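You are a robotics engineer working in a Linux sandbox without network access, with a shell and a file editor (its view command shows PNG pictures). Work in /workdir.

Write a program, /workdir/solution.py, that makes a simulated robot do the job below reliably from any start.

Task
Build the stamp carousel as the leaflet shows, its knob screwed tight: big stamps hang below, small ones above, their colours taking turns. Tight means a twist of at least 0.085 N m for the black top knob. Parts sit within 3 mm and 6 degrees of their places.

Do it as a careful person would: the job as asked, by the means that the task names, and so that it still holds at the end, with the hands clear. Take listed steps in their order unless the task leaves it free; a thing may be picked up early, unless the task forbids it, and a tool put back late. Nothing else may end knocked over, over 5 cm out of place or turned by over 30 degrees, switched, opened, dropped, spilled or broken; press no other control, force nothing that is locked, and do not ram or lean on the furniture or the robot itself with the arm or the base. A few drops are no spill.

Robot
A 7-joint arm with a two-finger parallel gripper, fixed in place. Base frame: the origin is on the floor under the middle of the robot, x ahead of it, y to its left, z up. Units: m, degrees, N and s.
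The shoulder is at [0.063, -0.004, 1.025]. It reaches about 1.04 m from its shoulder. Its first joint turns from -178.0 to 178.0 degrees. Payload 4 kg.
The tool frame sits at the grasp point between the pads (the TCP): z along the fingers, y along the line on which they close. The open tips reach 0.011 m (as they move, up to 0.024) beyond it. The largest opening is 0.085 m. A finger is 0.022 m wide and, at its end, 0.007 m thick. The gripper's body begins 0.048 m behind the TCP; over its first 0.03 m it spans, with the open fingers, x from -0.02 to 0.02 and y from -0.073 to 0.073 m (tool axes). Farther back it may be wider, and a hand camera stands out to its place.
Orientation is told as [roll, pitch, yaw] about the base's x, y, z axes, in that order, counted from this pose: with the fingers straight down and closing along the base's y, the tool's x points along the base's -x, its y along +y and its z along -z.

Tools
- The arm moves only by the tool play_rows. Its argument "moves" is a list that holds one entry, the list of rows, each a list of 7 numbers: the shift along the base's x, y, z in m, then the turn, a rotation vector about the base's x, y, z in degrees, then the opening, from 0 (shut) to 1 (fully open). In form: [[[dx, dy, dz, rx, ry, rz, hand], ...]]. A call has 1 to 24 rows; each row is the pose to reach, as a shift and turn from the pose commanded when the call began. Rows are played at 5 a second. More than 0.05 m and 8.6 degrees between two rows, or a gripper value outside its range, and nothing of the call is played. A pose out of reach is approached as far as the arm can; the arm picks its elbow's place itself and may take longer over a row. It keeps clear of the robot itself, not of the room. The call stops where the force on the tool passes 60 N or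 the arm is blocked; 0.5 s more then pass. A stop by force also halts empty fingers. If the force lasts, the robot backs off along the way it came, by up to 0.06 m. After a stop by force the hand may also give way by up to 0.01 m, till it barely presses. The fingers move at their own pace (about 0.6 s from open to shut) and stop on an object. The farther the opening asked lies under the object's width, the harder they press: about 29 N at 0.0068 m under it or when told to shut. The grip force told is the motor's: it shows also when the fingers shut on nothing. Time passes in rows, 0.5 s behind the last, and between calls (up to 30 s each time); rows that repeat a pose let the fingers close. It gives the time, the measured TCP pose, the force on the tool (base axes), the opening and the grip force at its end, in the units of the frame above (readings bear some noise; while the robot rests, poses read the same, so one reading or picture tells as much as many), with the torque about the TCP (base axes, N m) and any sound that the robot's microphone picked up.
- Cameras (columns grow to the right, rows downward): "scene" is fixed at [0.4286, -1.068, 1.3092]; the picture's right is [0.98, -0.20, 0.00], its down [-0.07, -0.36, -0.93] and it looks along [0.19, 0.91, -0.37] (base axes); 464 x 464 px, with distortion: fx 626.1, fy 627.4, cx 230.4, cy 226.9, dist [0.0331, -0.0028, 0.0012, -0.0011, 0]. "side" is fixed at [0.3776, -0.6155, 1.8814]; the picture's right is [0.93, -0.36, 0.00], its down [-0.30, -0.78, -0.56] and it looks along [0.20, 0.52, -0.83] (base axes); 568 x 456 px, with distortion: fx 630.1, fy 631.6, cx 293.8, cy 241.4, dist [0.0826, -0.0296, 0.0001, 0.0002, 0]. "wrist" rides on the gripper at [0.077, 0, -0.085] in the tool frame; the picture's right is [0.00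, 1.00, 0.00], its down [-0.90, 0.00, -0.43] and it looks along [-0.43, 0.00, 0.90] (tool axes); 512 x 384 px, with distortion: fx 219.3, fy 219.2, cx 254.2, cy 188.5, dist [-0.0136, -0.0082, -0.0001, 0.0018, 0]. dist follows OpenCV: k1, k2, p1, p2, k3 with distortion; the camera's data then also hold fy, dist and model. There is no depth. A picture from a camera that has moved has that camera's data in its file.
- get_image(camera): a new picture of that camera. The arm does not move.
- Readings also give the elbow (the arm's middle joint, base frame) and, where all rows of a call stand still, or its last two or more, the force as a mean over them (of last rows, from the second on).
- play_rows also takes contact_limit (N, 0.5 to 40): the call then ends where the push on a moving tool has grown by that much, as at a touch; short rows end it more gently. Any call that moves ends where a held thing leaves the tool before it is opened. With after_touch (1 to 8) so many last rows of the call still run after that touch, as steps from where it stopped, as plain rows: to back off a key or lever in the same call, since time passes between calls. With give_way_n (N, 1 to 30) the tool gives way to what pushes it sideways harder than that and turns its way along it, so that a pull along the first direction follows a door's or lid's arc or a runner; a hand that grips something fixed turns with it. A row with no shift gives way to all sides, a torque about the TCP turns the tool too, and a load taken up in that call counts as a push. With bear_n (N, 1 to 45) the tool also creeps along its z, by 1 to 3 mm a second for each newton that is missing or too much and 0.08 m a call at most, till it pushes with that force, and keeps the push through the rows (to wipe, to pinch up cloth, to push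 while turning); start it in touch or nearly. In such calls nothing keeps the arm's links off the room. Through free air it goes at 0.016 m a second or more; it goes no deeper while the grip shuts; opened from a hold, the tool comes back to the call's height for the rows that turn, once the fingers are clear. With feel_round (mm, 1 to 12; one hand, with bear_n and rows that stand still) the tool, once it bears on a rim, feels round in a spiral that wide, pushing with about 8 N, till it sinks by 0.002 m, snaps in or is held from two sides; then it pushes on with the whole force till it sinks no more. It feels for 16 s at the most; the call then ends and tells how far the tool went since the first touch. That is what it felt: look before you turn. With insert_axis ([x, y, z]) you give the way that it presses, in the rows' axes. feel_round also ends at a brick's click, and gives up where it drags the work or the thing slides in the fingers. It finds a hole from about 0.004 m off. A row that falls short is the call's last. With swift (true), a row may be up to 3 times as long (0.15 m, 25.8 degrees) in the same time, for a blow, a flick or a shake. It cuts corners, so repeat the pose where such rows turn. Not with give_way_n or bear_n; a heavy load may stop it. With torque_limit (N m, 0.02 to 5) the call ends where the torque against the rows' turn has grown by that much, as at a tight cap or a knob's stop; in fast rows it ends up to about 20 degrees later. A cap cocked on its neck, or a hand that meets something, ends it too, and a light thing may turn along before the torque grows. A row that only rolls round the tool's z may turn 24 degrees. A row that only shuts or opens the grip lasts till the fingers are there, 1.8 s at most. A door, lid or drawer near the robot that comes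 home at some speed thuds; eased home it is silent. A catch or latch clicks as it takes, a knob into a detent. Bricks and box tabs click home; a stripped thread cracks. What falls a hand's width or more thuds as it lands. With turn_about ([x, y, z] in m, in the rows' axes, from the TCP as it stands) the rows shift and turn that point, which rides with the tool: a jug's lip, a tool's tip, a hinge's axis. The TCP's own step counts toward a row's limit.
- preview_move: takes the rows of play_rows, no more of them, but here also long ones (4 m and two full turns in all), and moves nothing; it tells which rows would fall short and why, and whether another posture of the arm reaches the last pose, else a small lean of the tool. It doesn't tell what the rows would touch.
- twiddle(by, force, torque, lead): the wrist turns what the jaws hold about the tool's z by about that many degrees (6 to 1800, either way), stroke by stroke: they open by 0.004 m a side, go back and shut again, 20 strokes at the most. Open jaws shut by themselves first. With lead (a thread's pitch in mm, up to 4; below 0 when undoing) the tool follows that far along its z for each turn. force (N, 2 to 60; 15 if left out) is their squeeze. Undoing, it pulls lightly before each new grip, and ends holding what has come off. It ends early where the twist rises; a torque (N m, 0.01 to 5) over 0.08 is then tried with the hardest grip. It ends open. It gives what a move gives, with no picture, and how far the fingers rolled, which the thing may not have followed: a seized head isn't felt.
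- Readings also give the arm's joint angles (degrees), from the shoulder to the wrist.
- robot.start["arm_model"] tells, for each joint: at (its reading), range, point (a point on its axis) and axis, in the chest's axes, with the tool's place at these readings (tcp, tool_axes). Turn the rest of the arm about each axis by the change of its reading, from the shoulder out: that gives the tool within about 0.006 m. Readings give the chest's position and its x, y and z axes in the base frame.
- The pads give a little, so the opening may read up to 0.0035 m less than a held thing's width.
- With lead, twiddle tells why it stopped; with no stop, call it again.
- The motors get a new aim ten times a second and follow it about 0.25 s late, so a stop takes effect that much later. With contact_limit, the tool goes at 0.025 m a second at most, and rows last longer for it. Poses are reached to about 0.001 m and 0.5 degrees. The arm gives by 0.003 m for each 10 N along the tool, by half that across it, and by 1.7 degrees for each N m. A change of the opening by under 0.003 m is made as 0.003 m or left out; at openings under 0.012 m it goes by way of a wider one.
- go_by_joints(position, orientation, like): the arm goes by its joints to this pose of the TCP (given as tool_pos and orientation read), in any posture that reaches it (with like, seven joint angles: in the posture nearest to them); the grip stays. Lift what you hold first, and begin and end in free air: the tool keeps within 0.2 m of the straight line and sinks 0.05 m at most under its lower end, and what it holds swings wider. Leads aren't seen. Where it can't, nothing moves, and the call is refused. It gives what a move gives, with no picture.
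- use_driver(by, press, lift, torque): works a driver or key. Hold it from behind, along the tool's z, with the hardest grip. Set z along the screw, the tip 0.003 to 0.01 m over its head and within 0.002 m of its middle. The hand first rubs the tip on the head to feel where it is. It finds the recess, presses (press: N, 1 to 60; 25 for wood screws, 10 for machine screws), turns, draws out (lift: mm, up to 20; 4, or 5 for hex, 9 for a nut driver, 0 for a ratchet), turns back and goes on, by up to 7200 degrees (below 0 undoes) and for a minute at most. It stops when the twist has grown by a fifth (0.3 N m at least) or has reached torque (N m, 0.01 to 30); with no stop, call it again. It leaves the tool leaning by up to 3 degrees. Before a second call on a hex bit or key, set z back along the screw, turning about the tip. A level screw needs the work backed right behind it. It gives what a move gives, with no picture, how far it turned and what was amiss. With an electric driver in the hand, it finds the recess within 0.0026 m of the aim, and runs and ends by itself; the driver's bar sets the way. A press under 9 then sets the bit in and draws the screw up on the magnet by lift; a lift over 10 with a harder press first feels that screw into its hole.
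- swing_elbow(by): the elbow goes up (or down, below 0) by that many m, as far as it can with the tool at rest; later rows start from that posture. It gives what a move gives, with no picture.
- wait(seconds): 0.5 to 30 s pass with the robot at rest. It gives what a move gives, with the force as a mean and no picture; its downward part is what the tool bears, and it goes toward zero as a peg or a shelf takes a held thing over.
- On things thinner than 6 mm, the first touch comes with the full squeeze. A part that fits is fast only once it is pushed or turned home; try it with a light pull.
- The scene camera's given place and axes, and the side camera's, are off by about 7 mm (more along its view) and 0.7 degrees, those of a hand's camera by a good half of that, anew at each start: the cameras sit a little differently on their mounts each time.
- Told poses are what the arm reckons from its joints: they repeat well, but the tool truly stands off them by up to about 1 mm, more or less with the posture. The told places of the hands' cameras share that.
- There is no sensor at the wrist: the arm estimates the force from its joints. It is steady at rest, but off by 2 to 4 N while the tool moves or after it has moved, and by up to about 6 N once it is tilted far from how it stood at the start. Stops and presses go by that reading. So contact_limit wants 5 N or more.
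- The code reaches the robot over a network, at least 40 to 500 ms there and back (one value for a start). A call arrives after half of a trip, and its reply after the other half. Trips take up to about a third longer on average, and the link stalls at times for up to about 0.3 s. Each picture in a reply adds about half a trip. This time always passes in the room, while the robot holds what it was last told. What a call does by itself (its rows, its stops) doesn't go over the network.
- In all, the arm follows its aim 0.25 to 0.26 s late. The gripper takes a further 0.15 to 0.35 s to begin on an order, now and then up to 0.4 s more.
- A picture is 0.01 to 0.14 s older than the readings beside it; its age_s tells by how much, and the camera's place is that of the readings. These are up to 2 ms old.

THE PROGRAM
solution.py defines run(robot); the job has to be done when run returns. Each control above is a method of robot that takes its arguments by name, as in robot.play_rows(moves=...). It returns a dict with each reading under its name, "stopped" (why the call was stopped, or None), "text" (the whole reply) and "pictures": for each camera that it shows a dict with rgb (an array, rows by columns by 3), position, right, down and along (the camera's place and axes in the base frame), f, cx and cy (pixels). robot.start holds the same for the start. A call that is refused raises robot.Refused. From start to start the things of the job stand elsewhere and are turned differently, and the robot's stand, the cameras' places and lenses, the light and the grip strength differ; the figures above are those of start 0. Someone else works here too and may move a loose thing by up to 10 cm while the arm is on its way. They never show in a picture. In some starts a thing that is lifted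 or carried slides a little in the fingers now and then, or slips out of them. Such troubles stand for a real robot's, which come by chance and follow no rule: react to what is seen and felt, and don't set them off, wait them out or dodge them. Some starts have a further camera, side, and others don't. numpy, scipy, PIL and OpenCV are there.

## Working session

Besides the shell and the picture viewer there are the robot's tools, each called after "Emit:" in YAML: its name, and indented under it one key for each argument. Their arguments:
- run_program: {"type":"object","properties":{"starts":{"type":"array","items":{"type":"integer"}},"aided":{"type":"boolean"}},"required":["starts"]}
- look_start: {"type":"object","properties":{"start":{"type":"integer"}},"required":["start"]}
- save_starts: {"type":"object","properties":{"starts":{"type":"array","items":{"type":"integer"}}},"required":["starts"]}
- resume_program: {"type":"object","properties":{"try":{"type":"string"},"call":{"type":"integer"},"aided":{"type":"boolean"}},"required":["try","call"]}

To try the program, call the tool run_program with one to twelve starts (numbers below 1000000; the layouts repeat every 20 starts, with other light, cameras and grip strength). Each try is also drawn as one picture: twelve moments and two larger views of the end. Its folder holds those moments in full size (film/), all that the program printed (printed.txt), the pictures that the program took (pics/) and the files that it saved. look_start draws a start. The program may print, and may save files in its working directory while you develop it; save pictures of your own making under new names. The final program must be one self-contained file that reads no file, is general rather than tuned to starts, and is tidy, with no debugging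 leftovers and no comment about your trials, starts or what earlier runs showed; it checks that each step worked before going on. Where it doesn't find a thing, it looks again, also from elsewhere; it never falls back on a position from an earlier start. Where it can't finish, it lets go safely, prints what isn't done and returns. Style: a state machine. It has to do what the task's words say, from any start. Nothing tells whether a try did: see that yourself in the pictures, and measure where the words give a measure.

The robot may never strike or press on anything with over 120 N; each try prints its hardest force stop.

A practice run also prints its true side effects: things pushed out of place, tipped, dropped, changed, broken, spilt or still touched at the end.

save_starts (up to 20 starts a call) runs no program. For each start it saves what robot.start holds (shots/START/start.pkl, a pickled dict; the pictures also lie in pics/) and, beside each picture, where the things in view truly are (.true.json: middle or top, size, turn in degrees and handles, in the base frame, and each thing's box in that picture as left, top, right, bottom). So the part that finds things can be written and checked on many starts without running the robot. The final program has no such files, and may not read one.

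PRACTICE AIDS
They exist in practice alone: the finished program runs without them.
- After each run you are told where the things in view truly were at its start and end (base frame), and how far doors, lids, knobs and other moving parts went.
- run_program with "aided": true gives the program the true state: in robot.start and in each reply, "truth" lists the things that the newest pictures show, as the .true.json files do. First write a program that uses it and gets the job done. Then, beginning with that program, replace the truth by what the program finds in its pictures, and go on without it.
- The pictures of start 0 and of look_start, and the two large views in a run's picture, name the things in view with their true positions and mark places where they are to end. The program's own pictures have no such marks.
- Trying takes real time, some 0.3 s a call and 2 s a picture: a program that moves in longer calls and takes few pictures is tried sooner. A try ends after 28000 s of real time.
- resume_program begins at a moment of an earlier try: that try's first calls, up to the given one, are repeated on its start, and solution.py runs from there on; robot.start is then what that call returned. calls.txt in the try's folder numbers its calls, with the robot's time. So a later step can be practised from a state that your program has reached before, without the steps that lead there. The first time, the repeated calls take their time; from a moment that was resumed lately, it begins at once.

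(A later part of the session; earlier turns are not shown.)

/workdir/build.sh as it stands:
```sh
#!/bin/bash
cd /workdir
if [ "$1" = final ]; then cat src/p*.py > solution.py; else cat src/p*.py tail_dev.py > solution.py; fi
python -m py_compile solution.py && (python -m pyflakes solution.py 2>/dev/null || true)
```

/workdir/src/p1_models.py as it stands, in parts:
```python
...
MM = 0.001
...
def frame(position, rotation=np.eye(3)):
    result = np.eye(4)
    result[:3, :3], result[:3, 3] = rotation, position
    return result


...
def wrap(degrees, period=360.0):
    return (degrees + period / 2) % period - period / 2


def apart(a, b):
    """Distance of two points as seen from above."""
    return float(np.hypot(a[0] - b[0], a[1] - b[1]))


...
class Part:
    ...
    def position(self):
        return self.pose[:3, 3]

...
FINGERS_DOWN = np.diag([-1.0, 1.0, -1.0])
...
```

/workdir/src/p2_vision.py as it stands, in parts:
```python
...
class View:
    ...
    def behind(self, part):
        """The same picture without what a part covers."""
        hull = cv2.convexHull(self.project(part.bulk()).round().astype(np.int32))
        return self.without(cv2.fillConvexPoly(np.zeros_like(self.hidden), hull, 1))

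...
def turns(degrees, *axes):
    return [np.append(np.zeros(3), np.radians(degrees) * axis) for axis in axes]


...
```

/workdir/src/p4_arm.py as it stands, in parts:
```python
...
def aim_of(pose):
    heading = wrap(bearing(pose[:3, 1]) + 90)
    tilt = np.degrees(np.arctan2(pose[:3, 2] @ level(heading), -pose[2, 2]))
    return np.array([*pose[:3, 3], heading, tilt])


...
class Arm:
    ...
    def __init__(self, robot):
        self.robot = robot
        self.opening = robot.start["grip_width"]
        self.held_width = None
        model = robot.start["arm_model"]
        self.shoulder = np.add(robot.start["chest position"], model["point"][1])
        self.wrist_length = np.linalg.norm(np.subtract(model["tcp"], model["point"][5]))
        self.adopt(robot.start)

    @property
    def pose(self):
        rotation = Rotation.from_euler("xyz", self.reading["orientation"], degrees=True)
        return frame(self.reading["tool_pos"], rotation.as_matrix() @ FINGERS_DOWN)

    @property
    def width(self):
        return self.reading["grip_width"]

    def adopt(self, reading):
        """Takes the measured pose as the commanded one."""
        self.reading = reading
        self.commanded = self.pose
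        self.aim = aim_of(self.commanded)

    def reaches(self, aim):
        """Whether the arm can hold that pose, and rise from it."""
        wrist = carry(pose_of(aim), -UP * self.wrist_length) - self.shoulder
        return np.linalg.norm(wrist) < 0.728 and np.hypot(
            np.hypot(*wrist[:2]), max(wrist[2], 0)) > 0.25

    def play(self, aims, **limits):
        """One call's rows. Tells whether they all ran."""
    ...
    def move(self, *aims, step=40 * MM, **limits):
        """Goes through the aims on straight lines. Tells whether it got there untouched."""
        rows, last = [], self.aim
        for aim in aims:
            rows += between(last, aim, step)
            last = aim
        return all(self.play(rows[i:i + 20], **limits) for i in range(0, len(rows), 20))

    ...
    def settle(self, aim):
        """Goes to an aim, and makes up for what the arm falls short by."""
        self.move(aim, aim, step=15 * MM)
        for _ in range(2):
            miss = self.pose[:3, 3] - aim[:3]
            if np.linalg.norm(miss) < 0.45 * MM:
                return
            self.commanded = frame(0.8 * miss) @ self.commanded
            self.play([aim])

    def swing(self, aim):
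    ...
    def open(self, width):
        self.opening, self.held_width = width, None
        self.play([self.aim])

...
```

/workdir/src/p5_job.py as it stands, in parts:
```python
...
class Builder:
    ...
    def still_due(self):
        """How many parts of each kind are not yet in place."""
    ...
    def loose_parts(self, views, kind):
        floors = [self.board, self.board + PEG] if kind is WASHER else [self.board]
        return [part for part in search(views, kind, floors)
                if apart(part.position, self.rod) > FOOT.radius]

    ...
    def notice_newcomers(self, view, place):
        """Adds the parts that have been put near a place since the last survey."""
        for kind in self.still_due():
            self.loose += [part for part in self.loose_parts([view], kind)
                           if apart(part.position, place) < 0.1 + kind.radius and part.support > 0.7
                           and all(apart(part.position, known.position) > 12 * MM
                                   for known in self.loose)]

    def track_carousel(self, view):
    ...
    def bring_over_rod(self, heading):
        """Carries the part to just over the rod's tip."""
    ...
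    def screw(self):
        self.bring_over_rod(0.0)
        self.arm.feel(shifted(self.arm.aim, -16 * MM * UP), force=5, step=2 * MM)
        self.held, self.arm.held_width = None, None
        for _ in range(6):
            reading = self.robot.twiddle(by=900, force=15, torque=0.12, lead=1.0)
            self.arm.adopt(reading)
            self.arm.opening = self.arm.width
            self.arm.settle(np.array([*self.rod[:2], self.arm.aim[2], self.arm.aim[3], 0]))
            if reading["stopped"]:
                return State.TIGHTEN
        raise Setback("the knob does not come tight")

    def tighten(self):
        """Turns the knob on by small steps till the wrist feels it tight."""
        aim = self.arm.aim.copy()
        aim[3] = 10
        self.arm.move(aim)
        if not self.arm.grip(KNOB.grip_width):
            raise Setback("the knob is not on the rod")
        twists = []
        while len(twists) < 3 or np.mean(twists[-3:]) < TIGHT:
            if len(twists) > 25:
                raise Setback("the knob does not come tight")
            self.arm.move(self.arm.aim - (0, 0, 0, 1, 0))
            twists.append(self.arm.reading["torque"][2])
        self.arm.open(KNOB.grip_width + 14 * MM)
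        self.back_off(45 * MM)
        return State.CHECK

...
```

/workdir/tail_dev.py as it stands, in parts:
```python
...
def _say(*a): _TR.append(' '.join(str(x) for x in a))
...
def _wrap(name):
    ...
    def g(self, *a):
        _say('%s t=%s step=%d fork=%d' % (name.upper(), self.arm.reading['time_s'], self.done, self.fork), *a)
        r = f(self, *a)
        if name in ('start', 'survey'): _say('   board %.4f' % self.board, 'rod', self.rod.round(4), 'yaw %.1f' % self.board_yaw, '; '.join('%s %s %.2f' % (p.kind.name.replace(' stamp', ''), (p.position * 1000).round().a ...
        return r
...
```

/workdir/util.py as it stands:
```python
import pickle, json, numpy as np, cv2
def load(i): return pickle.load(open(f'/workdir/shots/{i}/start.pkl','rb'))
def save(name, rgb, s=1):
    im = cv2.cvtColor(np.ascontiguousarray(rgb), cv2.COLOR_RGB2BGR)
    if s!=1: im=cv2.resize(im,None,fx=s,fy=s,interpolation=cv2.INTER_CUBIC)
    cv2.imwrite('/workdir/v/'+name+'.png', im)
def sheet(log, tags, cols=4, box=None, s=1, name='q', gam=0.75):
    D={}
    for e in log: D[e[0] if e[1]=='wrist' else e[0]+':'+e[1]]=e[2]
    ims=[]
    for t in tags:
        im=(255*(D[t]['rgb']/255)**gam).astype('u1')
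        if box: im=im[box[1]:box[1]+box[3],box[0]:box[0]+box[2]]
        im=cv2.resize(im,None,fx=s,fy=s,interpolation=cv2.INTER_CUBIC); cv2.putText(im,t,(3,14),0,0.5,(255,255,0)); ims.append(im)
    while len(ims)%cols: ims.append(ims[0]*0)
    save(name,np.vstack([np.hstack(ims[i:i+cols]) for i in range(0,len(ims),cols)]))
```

View /workdir/runs/012_start0/film.png

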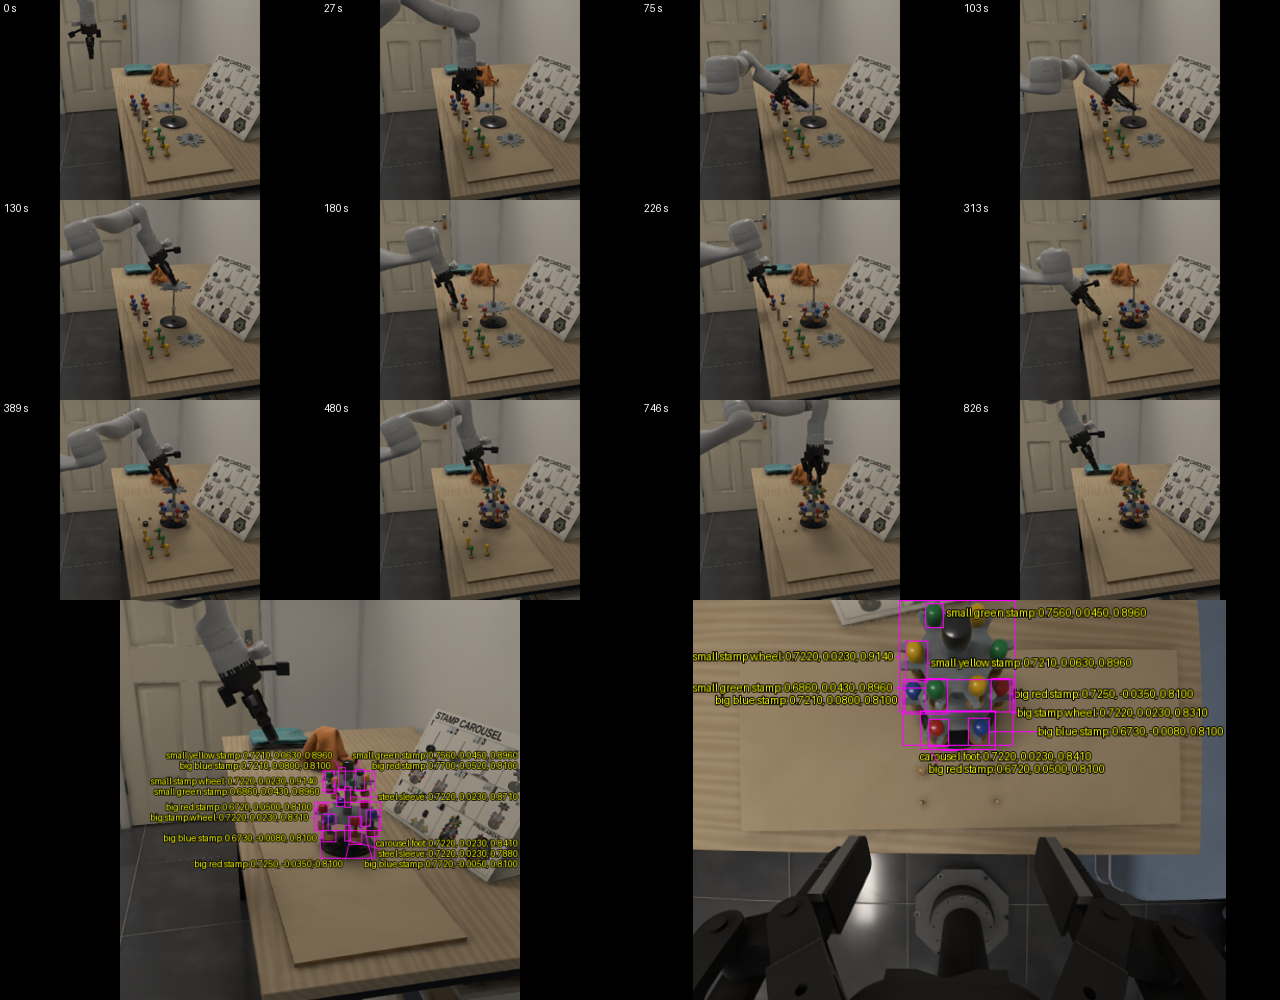

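```bash
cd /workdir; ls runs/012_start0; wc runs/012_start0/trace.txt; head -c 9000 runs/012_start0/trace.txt
```

```text
calls.pkl
calls.txt
film
film.png
pics
printed.txt
solution.py
trace.txt
  368  4346 25808 runs/012_start0/trace.txt
START t=0.0 step=0 fork=0
   call 2 go_by_joints {} [0.5497, 0.02, 1.0503] F [-0.2, 0.7, -2.2] w 0.0853  {}
   pic 1 call 3
   pic 2 call 5
   pic 3 call 7
   pic 4 call 9
   pic 5 call 11
   pic 6 call 14
   pic 7 call 16
   board 0.7442 rod [0.7217 0.0237 0.7442] yaw 1.5 sleeve [573, -42, 744] 1.00; sleeve [570, 82, 744] 0.98; washer [623, 83, 753] 1.00; washer [626, -41, 753] 1.00; big wheel [734, 199, 744] 0.95; big red [621, 149, 744] 0.98; big red [620, 211, 744] 0.92; big red [560, 272, 744] 0.89; big blue [563, 148, 744] 0.96; big blue [562, 210, 744] 0.94; big blue [618, 273, 744] 0.90; small wheel [751, -141, 744] 0.94; small green [573, -232, 744] 1.00; small green [628, -107, 744] 0.99; small green [629, -169, 744] 0.98; small yellow [631, -231, 744] 0.99; small yellow [572, -170, 744] 0.97; small yellow [570, -108, 744] 0.96; knob [592, 21, 744] 0.99
CHOOSE t=29.8 step=0 fork=0
GRASP t=29.8 step=0 fork=0
   pic 8 call 18
     fit grasp sleeve at [ 0.5736 -0.0426  0.7442] d [ 0.3 -0.3  0. ] lean [0. 0.]  sup 1.00/17
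   call 20 play_rows {'contact_limit': 7} [0.5641, -0.0428, 0.7978] F [0.6, -1.5, 2.0] w 0.0288  {}
     settle [0.5641, -0.0426, 0.7976, 0.0, 52.0] err [-0.  -0.2  0.2] calls 1 F [0.1, -1.1, 1.9]
THREAD t=51.6 step=0 fork=0
   pic 9 call 26
     fit look_at_work sleeve at [0.6912 0.0234 0.95  ] d [-0.9 -0.2  0.8] lean [-0.  -0.1]  sup 1.00/21
     fit track_carousel foot at [0.7216 0.0229 0.7442] d [-0.1 -0.8  0. ] lean [0. 0.]  sup 0.75/20
     settle [0.7131, 0.0239, 0.994, 0.0, 51.9] err [ 0.5 -0.4  0.1] calls 3 F [-1.6, -0.8, 1.2]
   call 30 play_rows {'contact_limit': 7} [0.7131, 0.024, 0.9743] F [-0.1, -2.4, -0.3] w 0.0133  {}
   call 31 play_rows {'contact_limit': 7} [0.713, 0.0241, 0.8477] F [-2.3, -4.0, 0.0] w 0.0133 stopped in row 15: the force on the tool changed by as much  {}
   call 32 play_rows {'contact_limit': 7} [0.7128, 0.0242, 0.814] F [0.2, -1.9, 1.6] w 0.0133 stopped in row 4: the force on the tool changed by as much a {}
CHECK t=75.0 step=0 fork=0
   pic 10 call 35
     fit track_carousel foot at [0.722  0.0237 0.7442] d [ 0.3 -0.   0. ] lean [0. 0.]  sup 0.95/85
CHOOSE t=75.0 step=1 fork=0
GRASP t=75.0 step=1 fork=0
   pic 11 call 37
     fit grasp washer at [ 0.6261 -0.041   0.7532] d [-0.2 -0.4  0. ] lean [0. 0.]  sup 1.00/37
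   call 39 play_rows {'contact_limit': 7} [0.618, -0.0355, 0.7668] F [0.8, 0.4, 5.1] w 0.0364  {}
     settle [0.6167, -0.0356, 0.767, -30.0, 52.0] err [ 0.1 -0.2 -0.3] calls 3 F [3.3, -0.4, 5.0]
THREAD t=88.2 step=1 fork=0
   pic 12 call 47
     fit look_at_work washer at [0.6901 0.0235 0.95  ] d [-1.4 -0.   1.3] lean [-0.1 -0.3]  sup 0.84/58
     fit track_carousel foot at [0.7221 0.0241 0.7442] d [0.1 0.4 0. ] lean [0. 0.]  sup 0.88/32
     settle [0.7116, 0.0237, 0.9545, 0.0, 52.0] err [-0.  -0.6 -0.2] calls 3 F [-0.2, -1.1, -1.0]
   call 51 play_rows {'contact_limit': 7} [0.7114, 0.0232, 0.9344] F [0.2, 0.9, 2.1] w 0.0209  {}
   call 52 play_rows {'contact_limit': 7} [0.7118, 0.0238, 0.8295] F [0.3, -1.2, 2.9] w 0.0209 stopped in row 11: the force on the tool changed by as much  {}
CHECK t=106.0 step=1 fork=0
   pic 13 call 55
     fit track_carousel foot at [0.7217 0.0237 0.7442] d [-0.2 -0.   0. ] lean [0. 0.]  sup 0.94/87
     fit check washer at [0.7212 0.0238 0.8173] d [-0.8  0.1  1.1] lean [0. 0.]  sup 0.88/42
CHOOSE t=106.0 step=2 fork=0
GRASP t=106.0 step=2 fork=0
   pic 14 call 57
     fit grasp big wheel at [0.7339 0.199  0.7442] d [-0.4 -0.5  0. ] lean [0. 0.] yaw -28.6 sup 0.99/202
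   call 59 play_rows {'contact_limit': 7} [0.7257, 0.1984, 0.777] F [0.0, -2.1, 1.6] w 0.0328  {}
     settle [0.7259, 0.199, 0.7771, 0.0, 30.0] err [-0.2  0.3  0. ] calls 2 F [-1.2, -2.7, 1.0]
THREAD t=117.4 step=2 fork=0
   pic 15 call 66
     fit look_at_work big wheel at [0.7339 0.1993 0.8196] d [-0.1  0.1  0.2] lean [-0.1  0.3] yaw -28.6 sup 0.90/176
     fit track_carousel foot at [0.7217 0.0237 0.7442] d [-0.1  0.   0. ] lean [0. 0.]  sup 0.94/90
   pic 16 call 69
     fit look_at_work big wheel at [0.6912 0.0238 0.9489] d [0.3 0.1 0. ] lean [1.  0.3] yaw -28.5 sup 0.85/177
     fit track_carousel foot at [0.7217 0.0237 0.7442] d [0. 0. 0.] lean [0. 0.]  sup 0.00/0
     settle [0.7131, 0.0236, 0.9737, 0.2742, 30.5249] err [-0.2  0.3  0.3] calls 3 F [-2.1, 1.0, -2.3]
   call 73 play_rows {'contact_limit': 7} [0.7135, 0.0237, 0.9535] F [0.0, 0.1, 0.9] w 0.0191  {}
   call 74 play_rows {'contact_limit': 7} [0.7134, 0.0235, 0.852] F [-2.0, -0.9, 6.7] w 0.0191  {}
CHECK t=137.9 step=2 fork=0
   pic 17 call 77
     fit track_carousel big wheel at [0.722  0.0237 0.8192] d [ 0.1  0.3 -0.1] lean [-0.7  0.6] yaw 151.2 sup 0.92/197
CHOOSE t=137.9 step=3 fork=0
GRASP t=137.9 step=3 fork=0
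   pic 18 call 79
     fit grasp big red stamp at [0.6211 0.149  0.7442] d [-0.2 -0.2  0. ] lean [0. 0.]  sup 1.00/48
   call 81 play_rows {'contact_limit': 7} [0.618, 0.1482, 0.8123] F [0.2, -1.1, 1.4] w 0.0356  {}
     settle [0.6178, 0.149, 0.8122, 0.0, 20.0] err [-0.4  1.1 -1. ] calls 3 F [1.0, -1.7, 1.6]
HANG t=150.2 step=3 fork=0
   pic 19 call 89
     fit look_at_work big red stamp at [0.6385 0.0698 0.7889] d [-0.7 -0.  -1.2] lean [-0.  -0.1]  sup 0.96/27
     fit track_carousel big wheel at [0.7219 0.0235 0.8193] d [-0.1 -0.2  0.1] lean [0.1 0.1] yaw 151.2 sup 0.84/226
     settle [0.6471, 0.063, 0.8615, 0.0, 19.9] err [ 0.6 -0.8  0.5] calls 3 F [-1.5, 1.2, -1.0]
   call 93 play_rows {'contact_limit': 6} [0.6678, 0.0511, 0.8618] F [-1.2, 0.3, -2.9] w 0.0205  {}
SEAT t=158.7 step=3 fork=0
     settle [0.6695, -0.0068, 0.854, 0.0, 19.9] err [ 0.4  0.1 -0.3] calls 3 F [0.3, 1.1, 1.6]
CHECK t=167.4 step=3 fork=0
   pic 20 call 100
     fit track_carousel big wheel at [0.7224 0.0239 0.8196] d [-0.1  0.1  0.2] lean [-1.7 -0.6] yaw -147.4 sup 0.88/244
     fit check big red stamp at [ 0.6735 -0.0064  0.7792] d [ 0.1  1.  -0.6] lean [0. 0.]  sup 1.00/46
CHOOSE t=167.4 step=3 fork=0
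GRASP t=167.4 step=3 fork=5
   pic 21 call 102
     fit grasp big blue stamp at [0.5633 0.1476 0.7442] d [ 0.1 -0.3  0. ] lean [0. 0.]  sup 1.00/47
   call 104 play_rows {'contact_limit': 7} [0.5594, 0.1475, 0.8125] F [1.0, -0.2, 0.8] w 0.0353  {}
     settle [0.5599, 0.1476, 0.8122, 0.0, 20.0] err [ 0.4 -0.3  0. ] calls 3 F [1.0, -0.2, 0.7]
HANG t=180.2 step=3 fork=5
   pic 22 call 112
     fit look_at_work big blue stamp at [0.6392 0.0666 0.7901] d [-0.1 -0.2  0. ] lean [-0.  -0.1]  sup 1.00/26
     fit track_carousel big wheel at [0.722  0.024  0.8196] d [-0.9 -0.1  0.1] lean [-1.6 -0.7] yaw -147.4 sup 0.79/196
     settle [0.6452, 0.0618, 0.859, 0.0, 19.9] err [-0.3  0.3 -0.6] calls 3 F [-1.7, -0.9, 0.8]
   call 116 play_rows {'contact_limit': 6} [0.6669, 0.0505, 0.8596] F [-1.7, 0.8, -0.5] w 0.0205  {}
SEAT t=188.6 step=3 fork=5
     settle [0.6686, -0.0061, 0.8531, 0.0, 19.9] err [0.2 0.2 0.2] calls 1 F [0.2, -0.7, 0.2]
CHECK t=195.4 step=3 fork=5
   pic 23 call 121
     fit track_carousel big wheel at [0.7222 0.0244 0.8194] d [-0.  -0.2 -0.3] lean [-0.6 -1.8] yaw -87.8 sup 0.84/227
     fit check big blue stamp at [ 0.6731 -0.0055  0.7795] d [ 0.   1.1 -0.4] lean [0. 0.]  sup 1.00/46
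CHOOSE t=195.4 step=3 fork=5
GRASP t=195.4 step=3 fork=4
   pic 24 call 123
     fit grasp big red stamp at [0.6197 0.2111 0.7442] d [-0.1 -0.1  0. ] lean [0. 0.]  sup 1.00/48
   call 125 play_rows {'contact_limit': 7} [0.6163, 0.2102, 0.8113] F [0.1, -1.8, 1.9] w 0.0353  {}
     settle [0.6163, 0.2111, 0.8122, 0.0, 20.0] err [ 0.3  0.3 -0.2] calls 3 F [0.6, -1.4, 0.1]
HANG t=207.9 step=3 fork=4
   pic 25 call 133
     fit look_at_work big red stamp at [0.6379 0.0677 0.7906] d [-1.   0.  -1.4] lean [ 0.  -0.1]  sup 1.00/27
     fit track_carousel big wheel at [0.7219 0.0242 0.8197] d [-0.6 -0.9  0.3] lean [-1. -2.] yaw -87.9 sup 0.77/176
     settle [0.6473, 0.0625, 0.8619, 0.0, 19.9] err [-0.2 -0.1 -0.2] calls 2 F [-2.4, -1.2, -1.5]
   call 136 play_rows {'contact_limit': 6} [0.6684, 0.0511, 0.8613] F [-1.5, -0.6, -1.0] w 0.0205  {}
SEAT t=215.6 step=3 fork=4
     settle [0.6703, -0.0061, 0.8543, 0.0, 19.9] err [ 0.2 -0.1 -0.1] calls 1 F [-0.5, 0.0, 0.5]
CHECK t=222.3 step=3 fork=4
   pic 26 call 141
     fit track_carousel big wheel at [0.7218 0.0241 0.8197] d [-0.2 -0.7  0. ] lean [-0. -2.] yaw -27.6 sup 0.74/206
     fit check big red stamp at [ 0.6735 -0.0062  0.7799] d [ 0.8  0.8 -0.8] lean [0. 0.]  sup 1.00/46
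CHOOSE t=222.3 step=3 fork=4
GRASP t=222.3 step=3 fork=3
   pic 27 call 143
     fit grasp big blue stamp at [0.5618 0.2095 0.7442] d [ 0.2 -0.4  0. ] lean [0. 0.]  sup 1.00/47
   call 145 play_rows {'contact_limit': 7} [0.5582, 0.2093, 0.8121] F [-0.9, -0.2, 1.9] w 0.0353  {}
     settle [0.5585, 0.2095, 0.8122, 0.0, 20.0] err [-0.2 -0.2 -0.1] calls 1 F [-0.9, -0.2, 1.9]
HANG t=233.4 step=3 fork=3
   pic 28 call 151
     fit look_at_work big blue stamp at [0.6388 0.0679 0.7945] d [-0.2 -0.   0.2] lean [ 0.  -0.2]  sup 1.00/27
     fit track_carousel big wheel at [0.7216 0.0245 0.8199] d [-0.3 -0.3  0.2] le
```

```bash
cd /workdir && grep -n "step=8" runs/012_start0/trace.txt | head -1; awk '/step=8/{f=1} f' runs/012_start0/trace.txt | cut -c1-260; grep -h "settle" runs/012_start0/trace.txt | awk '{for(i=1;i<=NF;i++) if($i=="calls") print $(i+1)}' | sort | uniq -c
```

```text
332:CHOOSE t=572.3 step=8 fork=1
CHOOSE t=572.3 step=8 fork=1
GRASP t=572.3 step=8 fork=1
   pic 64 call 397
     fit grasp knob at [0.5455 0.1476 0.7442] d [0. 0. 0.] lean [0. 0.]  sup 0.00/54
AFTER t=575.9 step=8 fork=1 the knob is not where it was State.GRASP
RECOVER t=575.9 step=8 fork=1
SURVEY t=577.0 step=8 fork=1
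   pic 65 call 401
   pic 66 call 404
   pic 67 call 406
   board 0.7442 rod [0.722  0.0235 0.7442] yaw 1.5 knob [592, 21, 744] 0.99
CHOOSE t=587.7 step=8 fork=1
GRASP t=587.7 step=8 fork=1
   pic 68 call 409
     fit grasp knob at [0.592  0.0206 0.7442] d [ 0.2 -0.2  0. ] lean [0. 0.]  sup 1.00/39
   call 411 play_rows {'contact_limit': 7} [0.5919, 0.0212, 0.7732] F [-2.0, -1.4, -1.1] w 0.0407  {}
     settle [0.592, 0.0206, 0.7732, -150.0, 0.0] err [-0.   0.7  0.3] calls 3 F [-1.6, -0.8, -0.7]
SCREW t=603.9 step=8 fork=1
   pic 69 call 420
     fit look_at_work knob at [0.6937 0.0236 0.9512] d [ 1.6 -0.3  2.2] lean [-0.1  0. ]  sup 0.71/49
     fit track_carousel small wheel at [0.722  0.0234 0.9032] d [-0.1 -0.   0.1] lean [-0.3  0.3] yaw 151.9 sup 0.52/107
     settle [0.72, 0.0238, 0.9683, 0.0, -0.1] err [ 0.2 -0.7 -0.4] calls 3 F [-0.8, 1.9, -0.4]
   call 424 play_rows {'contact_limit': 5} [0.7215, 0.0234, 0.9635] F [-1.5, -1.2, 2.4] w 0.0256 stopped in row 5: the force on the tool changed by as much a {}
   call 425 twiddle {'by': 900, 'force': 15, 'torque': 0.12, 'lead': 1.0} [0.7224, 0.0234, 0.961] F [-2.3, 0.1, -2.1] w 0.0389  {'fingers rolled': 900.0}
     settle [0.7219, 0.0235, 0.961, 179.8014, 0.0] err [ 0.2 -0.4 -0.1] calls 3 F [-2.1, 0.2, 0.4]
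   call 429 twiddle {'by': 900, 'force': 15, 'torque': 0.12, 'lead': 1.0} [0.7221, 0.0232, 0.9597] F [-2.1, 1.4, -0.8] w 0.0389  {'fingers rolled': 860.0}
     settle [0.7219, 0.0235, 0.9597, 39.5972, 0.0] err [ 0.2  0.8 -0.6] calls 3 F [-2.8, 0.1, -1.2]
   call 433 twiddle {'by': 900, 'force': 15, 'torque': 0.12, 'lead': 1.0} [0.7223, 0.0235, 0.958] F [-2.8, 0.0, -0.9] w 0.0389 the twist at the wrist rose to the torque asked for {'fingers rolled': 373.0}
     settle [0.7219, 0.0235, 0.958, -171.8993, 0.0] err [ 0.1 -0.5  0.2] calls 3 F [-1.9, 0.8, 0.2]
TIGHTEN t=800.7 step=8 fork=1
CHECK t=820.9 step=8 fork=1
   pic 70 call 453
     fit track_carousel small wheel at [0.7224 0.0235 0.9036] d [0.4 0.1 0.4] lean [-0.2  0.1] yaw 151.8 sup 0.50/101
     fit check knob at [0.7205 0.0237 0.9273] d [-1.4  0.2 -0.5] lean [0. 0.]  sup 0.93/56
CHOOSE t=820.9 step=9 fork=1
FINISH t=820.9 step=9 fork=1
   pic 71 call 456
      9 1
      7 2
     37 3
```

```bash
cd /workdir && cat > t2.py <<'E'
from dev import *
C=pickle.load(open('runs/012_start0/calls.pkl','rb'))
# joint 7 against heading
for n,(name,kw,r) in enumerate(C):
    if name=='twiddle' or (n>405 and name=='play_rows' and n<440) :
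        R=Rotation.from_euler('xyz',r['orientation'],degrees=True).as_matrix()@FINGERS_DOWN
        a=aim_of(frame(r['tool_pos'],R)); print(n,name,a.round(4).tolist(),r['joint angles'],r['torque'][2])
print([ (r['torque'][2]) for n,(name,kw,r) in enumerate(C) if 436<n<452 and name=='play_rows'])
E
python t2.py
```

```text
407 play_rows [0.6174, 0.0355, 0.9651, -150.0003, 0.2] [-24.8, 55.3, -72.4, 66.4, -128.5, -90.2, -6.1] -0.02
408 play_rows [0.6176, 0.036, 0.9081, -149.8005, 0.3] [-25.5, 58.6, -70.1, 72.1, -126.2, -83.6, -8.6] -0.03
410 play_rows [0.5912, 0.0206, 0.7951, -149.8, -0.1] [-29.6, 65.4, -66.1, 85.9, -117.9, -70.2, -15.9] -0.1
411 play_rows [0.5919, 0.0212, 0.7732, -149.8002, -0.1] [-29.1, 67.1, -64.5, 86.4, -116.4, -68.1, -16.7] 0.04
412 play_rows [0.5918, 0.0211, 0.7733, -149.8, -0.1] [-29.1, 67.0, -64.5, 86.4, -116.4, -68.1, -16.7] 0.04
413 play_rows [0.5918, 0.0198, 0.7734, -149.8, -0.1] [-29.3, 67.0, -64.5, 86.5, -116.4, -68.1, -16.6] -0.06
414 play_rows [0.592, 0.0213, 0.7735, -149.8002, -0.1] [-29.1, 67.0, -64.5, 86.4, -116.4, -68.1, -16.7] -0.02
415 play_rows [0.592, 0.0213, 0.7735, -149.8, -0.1] [-29.1, 67.0, -64.5, 86.4, -116.4, -68.1, -16.7] -0.03
416 play_rows [0.5922, 0.0208, 0.7935, -149.8002, -0.1] [-29.4, 65.3, -65.6, 85.8, -118.2, -69.8, -15.7] 0.07
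417 play_rows [0.5924, 0.0208, 0.9792, -149.8002, -0.1] [-29.3, 52.1, -74.0, 71.7, -130.6, -89.1, -6.3] -0.14
418 play_rows [0.6921, 0.0242, 0.9784, -0.0002, 0.1] [-16.0, 66.6, -87.2, 41.7, -107.9, -105.5, 152.4] -0.01
419 play_rows [0.6921, 0.0238, 0.9784, -0.1, 0.0] [-16.0, 66.6, -87.2, 41.7, -107.9, -105.5, 152.4] -0.01
421 play_rows [0.7205, 0.0241, 0.9677, 0.0003, -0.2] [-10.5, 68.5, -84.8, 29.8, -105.4, -106.2, 159.5] -0.03
422 play_rows [0.7193, 0.0243, 0.9695, 0.0, -0.2] [-10.7, 68.4, -84.9, 30.1, -105.5, -106.3, 159.3] -0.07
423 play_rows [0.7202, 0.0231, 0.9679, -0.1, -0.2] [-10.6, 68.5, -84.8, 29.9, -105.5, -106.2, 159.5] 0.02
424 play_rows [0.7215, 0.0234, 0.9635, 0.0, -0.2] [-10.8, 68.8, -84.7, 30.3, -105.4, -105.7, 159.3] -0.06
425 twiddle [0.7224, 0.0234, 0.961, 179.8014, 0.8] [-9.3, 65.5, -66.6, 28.5, -121.9, -101.9, -17.5] -0.01
426 play_rows [0.7213, 0.0239, 0.9607, 179.8, 0.0] [-10.4, 64.8, -66.9, 31.5, -122.0, -100.3, -19.0] -0.03
427 play_rows [0.7222, 0.0228, 0.9611, 179.7005, 0.1] [-10.2, 64.9, -66.8, 30.8, -121.9, -100.6, -18.6] -0.11
428 play_rows [0.7221, 0.0231, 0.9609, 179.8005, 0.1] [-10.1, 65.0, -66.8, 30.8, -121.9, -100.6, -18.6] -0.1
429 twiddle [0.7221, 0.0232, 0.9597, 39.5972, -0.4] [-8.1, 62.1, -50.0, 29.8, -137.2, -97.7, -155.0] -0.07
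430 play_rows [0.7222, 0.024, 0.959, 39.6, -0.1] [-8.5, 61.7, -50.1, 31.3, -137.1, -96.5, -155.7] 0.0
431 play_rows [0.7221, 0.0228, 0.96, 39.5, -0.1] [-8.5, 61.6, -50.2, 31.2, -137.2, -96.7, -155.5] -0.09
432 play_rows [0.7221, 0.0243, 0.9591, 39.6, -0.1] [-8.4, 61.7, -50.1, 31.3, -137.1, -96.6, -155.6] -0.11
433 twiddle [0.7223, 0.0235, 0.958, -171.8993, -0.4] [-10.9, 64.4, -65.3, 32.6, -123.9, -98.8, -10.7] -0.08
434 play_rows [0.7224, 0.0236, 0.9577, -171.9005, 0.1] [-10.3, 64.8, -65.2, 31.2, -123.9, -99.7, -10.0] 0.0
435 play_rows [0.7214, 0.0239, 0.9578, -171.8003, 0.1] [-10.6, 64.6, -65.3, 31.8, -123.9, -99.5, -10.3] -0.11
436 play_rows [0.722, 0.023, 0.9582, -171.9005, 0.1] [-10.5, 64.7, -65.2, 31.4, -123.9, -99.7, -10.1] -0.01
437 play_rows [0.7219, 0.0232, 0.9585, -13.4995, -0.3] [-10.8, 67.6, -77.4, 30.7, -112.3, -103.3, 146.5] -0.11
438 play_rows [0.722, 0.0224, 0.9584, 10.1, 0.0] [-11.2, 67.8, -79.0, 31.4, -110.9, -103.4, 169.6] 0.05
439 play_rows [0.7219, 0.0234, 0.9587, 10.0, -0.1] [-11.1, 67.8, -79.0, 31.4, -110.9, -103.4, 169.5] 0.06
[-0.11, 0.05, 0.06, 0.21, 0.15, 0.14, 0.11, 0.1, 0.11, -0.03, 0.07, 0.15, 0.24, 0.26, -0.04]
```

```bash
cd /workdir && cat > t2.py <<'E'
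from dev import *
import sys
C=pickle.load(open('runs/012_start0/calls.pkl','rb'))
for n,(name,kw,r) in enumerate(C):
    if name=='get_image':
        r=C[n-1][2]
        R=Rotation.from_euler('xyz',r['orientation'],degrees=True).as_matrix()@FINGERS_DOWN
        a=aim_of(frame(r['tool_pos'],R))
        if n<130 or n>380 or n%4==0: print(n,a[:3].round(2).tolist(),a[3:].round().tolist(),np.round(r['joint angles']).astype(int).tolist(),np.round(r['elbow'],2).tolist())
E
python t2.py
```

```text
3 [0.55, 0.02, 1.05] [0.0, 25.0] [1, 9, -2, 101, 2, 45, -4] [0.12, -0.0, 1.44]
5 [0.59, 0.03, 0.94] [0.0, 25.0] [1, 22, -3, 106, 6, 27, -8] [0.22, -0.0, 1.42]
7 [0.62, 0.2, 0.89] [-60.0, 40.0] [62, 58, 50, 72, -1, 62, -89] [0.24, 0.31, 1.24]
9 [0.59, 0.1, 0.89] [-45.0, -0.0] [24, 41, 24, 80, -18, 63, -41] [0.32, 0.11, 1.34]
11 [0.6, 0.03, 0.88] [-0.0, 55.0] [24, 37, 26, 136, 9, -46, -21] [0.3, 0.1, 1.36]
14 [0.59, -0.04, 0.89] [45.0, -0.0] [-33, 52, -58, 80, 44, 73, 17] [0.33, -0.19, 1.29]
16 [0.62, -0.14, 0.89] [60.0, 40.0] [-66, 74, -80, 78, 38, 61, 61] [0.22, -0.37, 1.15]
18 [0.54, -0.04, 0.84] [-0.0, 52.0] [-56, 88, -85, 145, -35, -86, 87] [0.28, -0.36, 1.05]
26 [0.68, 0.02, 1.0] [-0.0, 52.0] [-43, 68, -99, 112, -64, -74, 102] [0.34, -0.27, 1.19]
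35 [0.67, 0.02, 0.85] [-0.0, 52.0] [-41, 83, -83, 121, -40, -76, 89] [0.37, -0.28, 1.08]
37 [0.59, -0.02, 0.84] [-30.0, 52.0] [-27, 78, -78, 127, -51, -107, 52] [0.42, -0.2, 1.11]
47 [0.68, 0.02, 0.96] [0.0, 52.0] [-43, 69, -92, 115, -58, -71, 96] [0.34, -0.28, 1.18]
55 [0.67, 0.02, 0.86] [0.0, 52.0] [-42, 79, -83, 121, -42, -74, 88] [0.36, -0.28, 1.11]
57 [0.7, 0.2, 0.84] [0.0, 30.0] [-13, 77, -85, 88, -74, -78, 102] [0.45, -0.1, 1.13]
66 [0.73, 0.2, 0.85] [0.0, 30.0] [-12, 77, -86, 81, -75, -78, 108] [0.46, -0.09, 1.13]
69 [0.68, 0.02, 0.98] [0.0, 30.0] [-36, 67, -100, 89, -88, -83, 124] [0.36, -0.24, 1.19]
77 [0.69, 0.02, 0.9] [0.0, 30.0] [-37, 74, -93, 96, -80, -77, 117] [0.38, -0.25, 1.15]
79 [0.59, 0.15, 0.84] [0.0, 20.0] [-22, 74, -90, 102, -86, -83, 98] [0.43, -0.16, 1.15]
89 [0.64, 0.07, 0.86] [0.0, 20.0] [-31, 75, -92, 96, -87, -83, 113] [0.4, -0.22, 1.14]
100 [0.66, -0.01, 0.88] [0.0, 20.0] [-38, 75, -95, 91, -89, -83, 126] [0.37, -0.26, 1.14]
102 [0.53, 0.15, 0.84] [0.0, 20.0] [-23, 72, -91, 113, -87, -84, 89] [0.42, -0.16, 1.16]
112 [0.64, 0.07, 0.86] [0.0, 20.0] [-31, 75, -93, 96, -87, -83, 114] [0.4, -0.22, 1.14]
121 [0.66, -0.01, 0.88] [0.0, 20.0] [-38, 75, -95, 91, -89, -83, 126] [0.37, -0.26, 1.14]
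123 [0.59, 0.21, 0.84] [0.0, 20.0] [-13, 74, -88, 98, -86, -84, 94] [0.45, -0.1, 1.15]
160 [0.66, -0.01, 0.88] [0.0, 20.0] [-38, 75, -95, 91, -89, -83, 126] [0.37, -0.26, 1.14]
192 [0.64, 0.07, 0.86] [0.0, 20.0] [-31, 75, -93, 96, -87, -84, 114] [0.4, -0.22, 1.14]
204 [0.53, 0.08, 0.84] [-0.0, 38.0] [-32, 76, -90, 133, -63, -89, 76] [0.4, -0.22, 1.13]
244 [0.71, -0.14, 0.84] [0.0, 30.0] [-51, 85, -97, 88, -76, -74, 140] [0.31, -0.33, 1.07]
284 [0.68, 0.0, 0.97] [0.0, 20.0] [-34, 69, -100, 80, -94, -90, 132] [0.37, -0.23, 1.18]
296 [0.66, 0.06, 0.94] [0.0, 20.0] [-30, 69, -98, 86, -94, -88, 123] [0.39, -0.21, 1.18]
328 [0.67, 0.0, 0.96] [-0.0, 20.0] [-34, 68, -99, 80, -95, -89, 131] [0.37, -0.23, 1.19]
340 [0.65, 0.06, 0.94] [-0.0, 20.0] [-30, 68, -96, 86, -95, -87, 122] [0.39, -0.21, 1.19]
376 [0.6, -0.23, 0.84] [-0.0, 20.0] [-66, 81, -97, 94, -89, -79, 150] [0.22, -0.38, 1.1]
386 [0.66, 0.06, 0.95] [-0.0, 20.0] [-31, 66, -94, 86, -97, -85, 123] [0.38, -0.21, 1.2]
395 [0.67, 0.0, 0.97] [-0.0, 20.0] [-35, 66, -95, 81, -98, -85, 132] [0.36, -0.23, 1.2]
397 [0.52, 0.15, 0.84] [-0.0, -0.0] [-21, 72, -88, 95, -108, -87, 106] [0.43, -0.15, 1.16]
401 [0.58, -0.13, 0.96] [0.0, 25.0] [-61, 70, -107, 101, -96, -84, 135] [0.24, -0.35, 1.18]
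404 [0.55, 0.02, 1.02] [0.0, 25.0] [-46, 57, -108, 103, -104, -86, 116] [0.29, -0.26, 1.26]
406 [0.58, 0.19, 0.96] [-0.0, 25.0] [-17, 58, -91, 97, -97, -83, 99] [0.39, -0.11, 1.25]
409 [0.62, 0.04, 0.91] [-150.0, 0.0] [-26, 59, -70, 72, -126, -84, -9] [0.38, -0.16, 1.25]
420 [0.69, 0.02, 0.98] [-0.0, 0.0] [-16, 67, -87, 42, -108, -106, 152] [0.43, -0.12, 1.2]
453 [0.72, 0.02, 1.0] [-1.0, 0.0] [-6, 65, -77, 20, -111, -109, 164] [0.44, -0.05, 1.21]
456 [0.55, 0.02, 1.02] [0.0, 25.0] [-49, 47, -98, 103, -112, -74, 121] [0.25, -0.24, 1.32]
```

```bash
cd /workdir && cat > t2.py <<'E'
from dev import *
C=pickle.load(open('runs/012_start0/calls.pkl','rb'))
D=[]
for n,(name,kw,r) in enumerate(C):
    if name=='play_rows' and len(kw)==1 and len(kw['moves'][0])==1 and C[n-1][0]=='play_rows':
        row=np.array(kw['moves'][0][0]); 
        if 0<np.abs(row[:3]).max()<0.003 and np.abs(row[3:6]).max()<0.01:
            D.append((row[:3]*1000,(np.array(r['tool_pos'])-C[n-1][2]['tool_pos'])*1000))
for a,b in D[:40]: print(a,b)
a,b=np.array(D).transpose(1,0,2)
for i in range(3): print(np.polyfit(a[:,i],b[:,i],1), np.std(b[:,i]-a[:,i]),np.std(a[:,i]))
E
python t2.py
```

```text
[-0.29  0.4  -0.09] [-1.2  0.6 -0.1]
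[ 0.67 -0.08 -0.01] [ 1.3 -0.5  0.1]
[-1.01 -0.08  0.12] [-0.6 -0.4 -0.1]
[-0.53  0.24  0.2 ] [-0.6  0.1  0. ]
[0.66 0.21 1.01] [1.1 0.8 1. ]
[-0.22 -0.43  0.21] [-0.3 -1.1  0.1]
[ 0.16  0.55 -0.09] [ 0.   1.  -0.1]
[ 0.25 -0.34  0.61] [ 0.1 -0.1  1.2]
[ 0.17 -0.26 -0.35] [ 0.   0.  -0.1]
[-0.34  0.55 -0.26] [0. 0. 0.]
[-0.34  0.55 -0.26] [-0.8  1.8 -1.3]
[ 0.37 -0.5   0.43] [0.1 0.  0. ]
[ 0.29 -0.5   0.43] [ 1.  -1.4  1. ]
[-0.27  0.03 -0.45] [ 0.1  0.  -0.8]
[-0.35  0.03  0.19] [ 0.   0.1 -0.1]
[ 0.5   0.06 -0.1 ] [ 1.1 -0.3 -0.1]
[-0.38  0.3  -0.02] [-0.1  0.1  0. ]
[ 0.1  -0.28  0.47] [-0.1 -0.2  1.4]
[ 0.18 -0.12 -0.65] [-0.1  0.1 -1.4]
[-0.06  0.61  0.38] [0.2 1.2 1.2]
[-0.22 -0.35 -0.58] [ 0.  -0.1 -0.9]
[0.13 0.04 0.45] [0.  0.  0.4]
[ 0.27 -0.14  0.21] [ 0.9 -0.4  0.3]
[-0.45  0.18 -0.03] [-0.2 -0.1  0.1]
[-0.03 -0.15 -0.34] [ 0.   0.  -0.1]
[ 0.02 -0.32  0.26] [0.1 0.  0.3]
[ 0.18 -0.28 -0.17] [ 0.1 -0.2  0.2]
[ 0.1  -0.12 -0.33] [ 0.6 -1.3 -1.3]
[-0.71  0.24  0.14] [-1.2  0.2 -0.1]
[0.24 0.66 0.23] [0.1 1.1 0.1]
[-0.16 -0.46 -0.35] [ 0.  -1.3 -0.2]
[-0.16  0.58 -0.19] [-0.4  1.  -0.7]
[ 0.8  -0.13  0.31] [ 1.1 -0.3  0. ]
[-0.42 -0.09  0.51] [-1.1  0.   1.3]
[ 0.46 -0.09 -0.53] [ 1.1  0.  -1.3]
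[-0.71 -0.29 -0.18] [-1.4 -1.  -0.1]
[ 0.41  0.51 -0.1 ] [ 0.4  1.2 -1.1]
[-0.22 -0.27  0.54] [-0.2 -0.1  0.1]
[-0.06 -0.19  0.46] [-0.1  0.   1. ]
[-0.36  0.4  -0.89] [-1.4  0.3 -1.1]
[1.54 0.04] 0.4122916609039602 0.35793378159225375
[1.75 0.01] 0.5506201574936362 0.37644216909505523
[ 1.51 -0.01] 0.4514257541928675 0.3622257805500752
```

```bash
cd /workdir && python - <<'E'
def sub(p,a,b):
    s=open(p).read(); assert s.count(a)==1,(p,a,s.count(a)); open(p,'w').write(s.replace(a,b))
p='src/p4_arm.py'
sub(p,'''        """Goes to an aim, and makes up for what the arm falls short by."""
        self.move(aim, aim, step=15 * MM)
        for _ in range(2):
            miss = self.pose[:3, 3] - aim[:3]
            if np.linalg.norm(miss) < 0.45 * MM:
                return
            self.commanded = frame(0.8 * miss) @ self.commanded
            self.play([aim])
''','''        """Goes gently to an aim, and comes to rest there."""
        self.move(aim, aim, step=15 * MM)
''')
sub(p,'''        self.adopt(robot.start)

''','''        self.reading = robot.start
        self.commanded, self.aim = self.pose, aim_of(self.pose)

''')
sub(p,'''    def adopt(self, reading):
        """Takes the measured pose as the commanded one."""
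        self.reading = reading
        self.commanded = self.pose
        self.aim = aim_of(self.commanded)
''','''    @property
    def roll(self):
        """The last joint's angle, which grows with the heading."""
        return self.reading["joint angles"][6]

    def adopt(self, reading):
        """Takes the measured pose as the commanded one, without losing count of turns."""
        heading = self.aim[3] - self.roll
        self.reading = reading
        heading += self.roll
        self.commanded, self.aim = self.pose, aim_of(self.pose)
        self.aim[3] = heading + wrap(self.aim[3] - heading)
''')
p='src/p5_job.py'
sub(p,'''        self.bring_over_rod(0.0)
''','''        self.bring_over_rod(self.arm.aim[3])
''')
sub(p,'''        aim = self.arm.aim.copy()
        aim[3] = 10
        self.arm.move(aim)
''','''        self.arm.settle(self.arm.aim - (0, 0, 0, min(self.arm.roll, 0), 0))
''')
sub(p,'''        for kind in self.still_due():
            self.loose += [part for part in self.loose_parts([view], kind)
                           if apart(part.position, place) < 0.1 + kind.radius and part.support > 0.7
                           and all(apart(part.position, known.position) > 12 * MM
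                                   for known in self.loose)]
''','''        for known in self.loose:
            view = view.behind(known)
        for kind in self.still_due():
            self.loose += [part for part in self.loose_parts([view], kind)
                           if apart(part.position, place) < 0.1 + kind.radius and part.support > 0.8]
''')
sub('tail_dev.py','''        if name in ('start', 'survey'):''','''        if name == 'grasp' and len(self.loose) >= sum(self.still_due().values()): _say('   EXTRA', [(p.kind.name, p.position.round(3).tolist(), round(p.support, 2)) for p in self.loose[sum(self.still_due().values()) - 1:]])
        if name in ('start', 'survey'):''')
E
./build.sh
```

```text
(no output)
```

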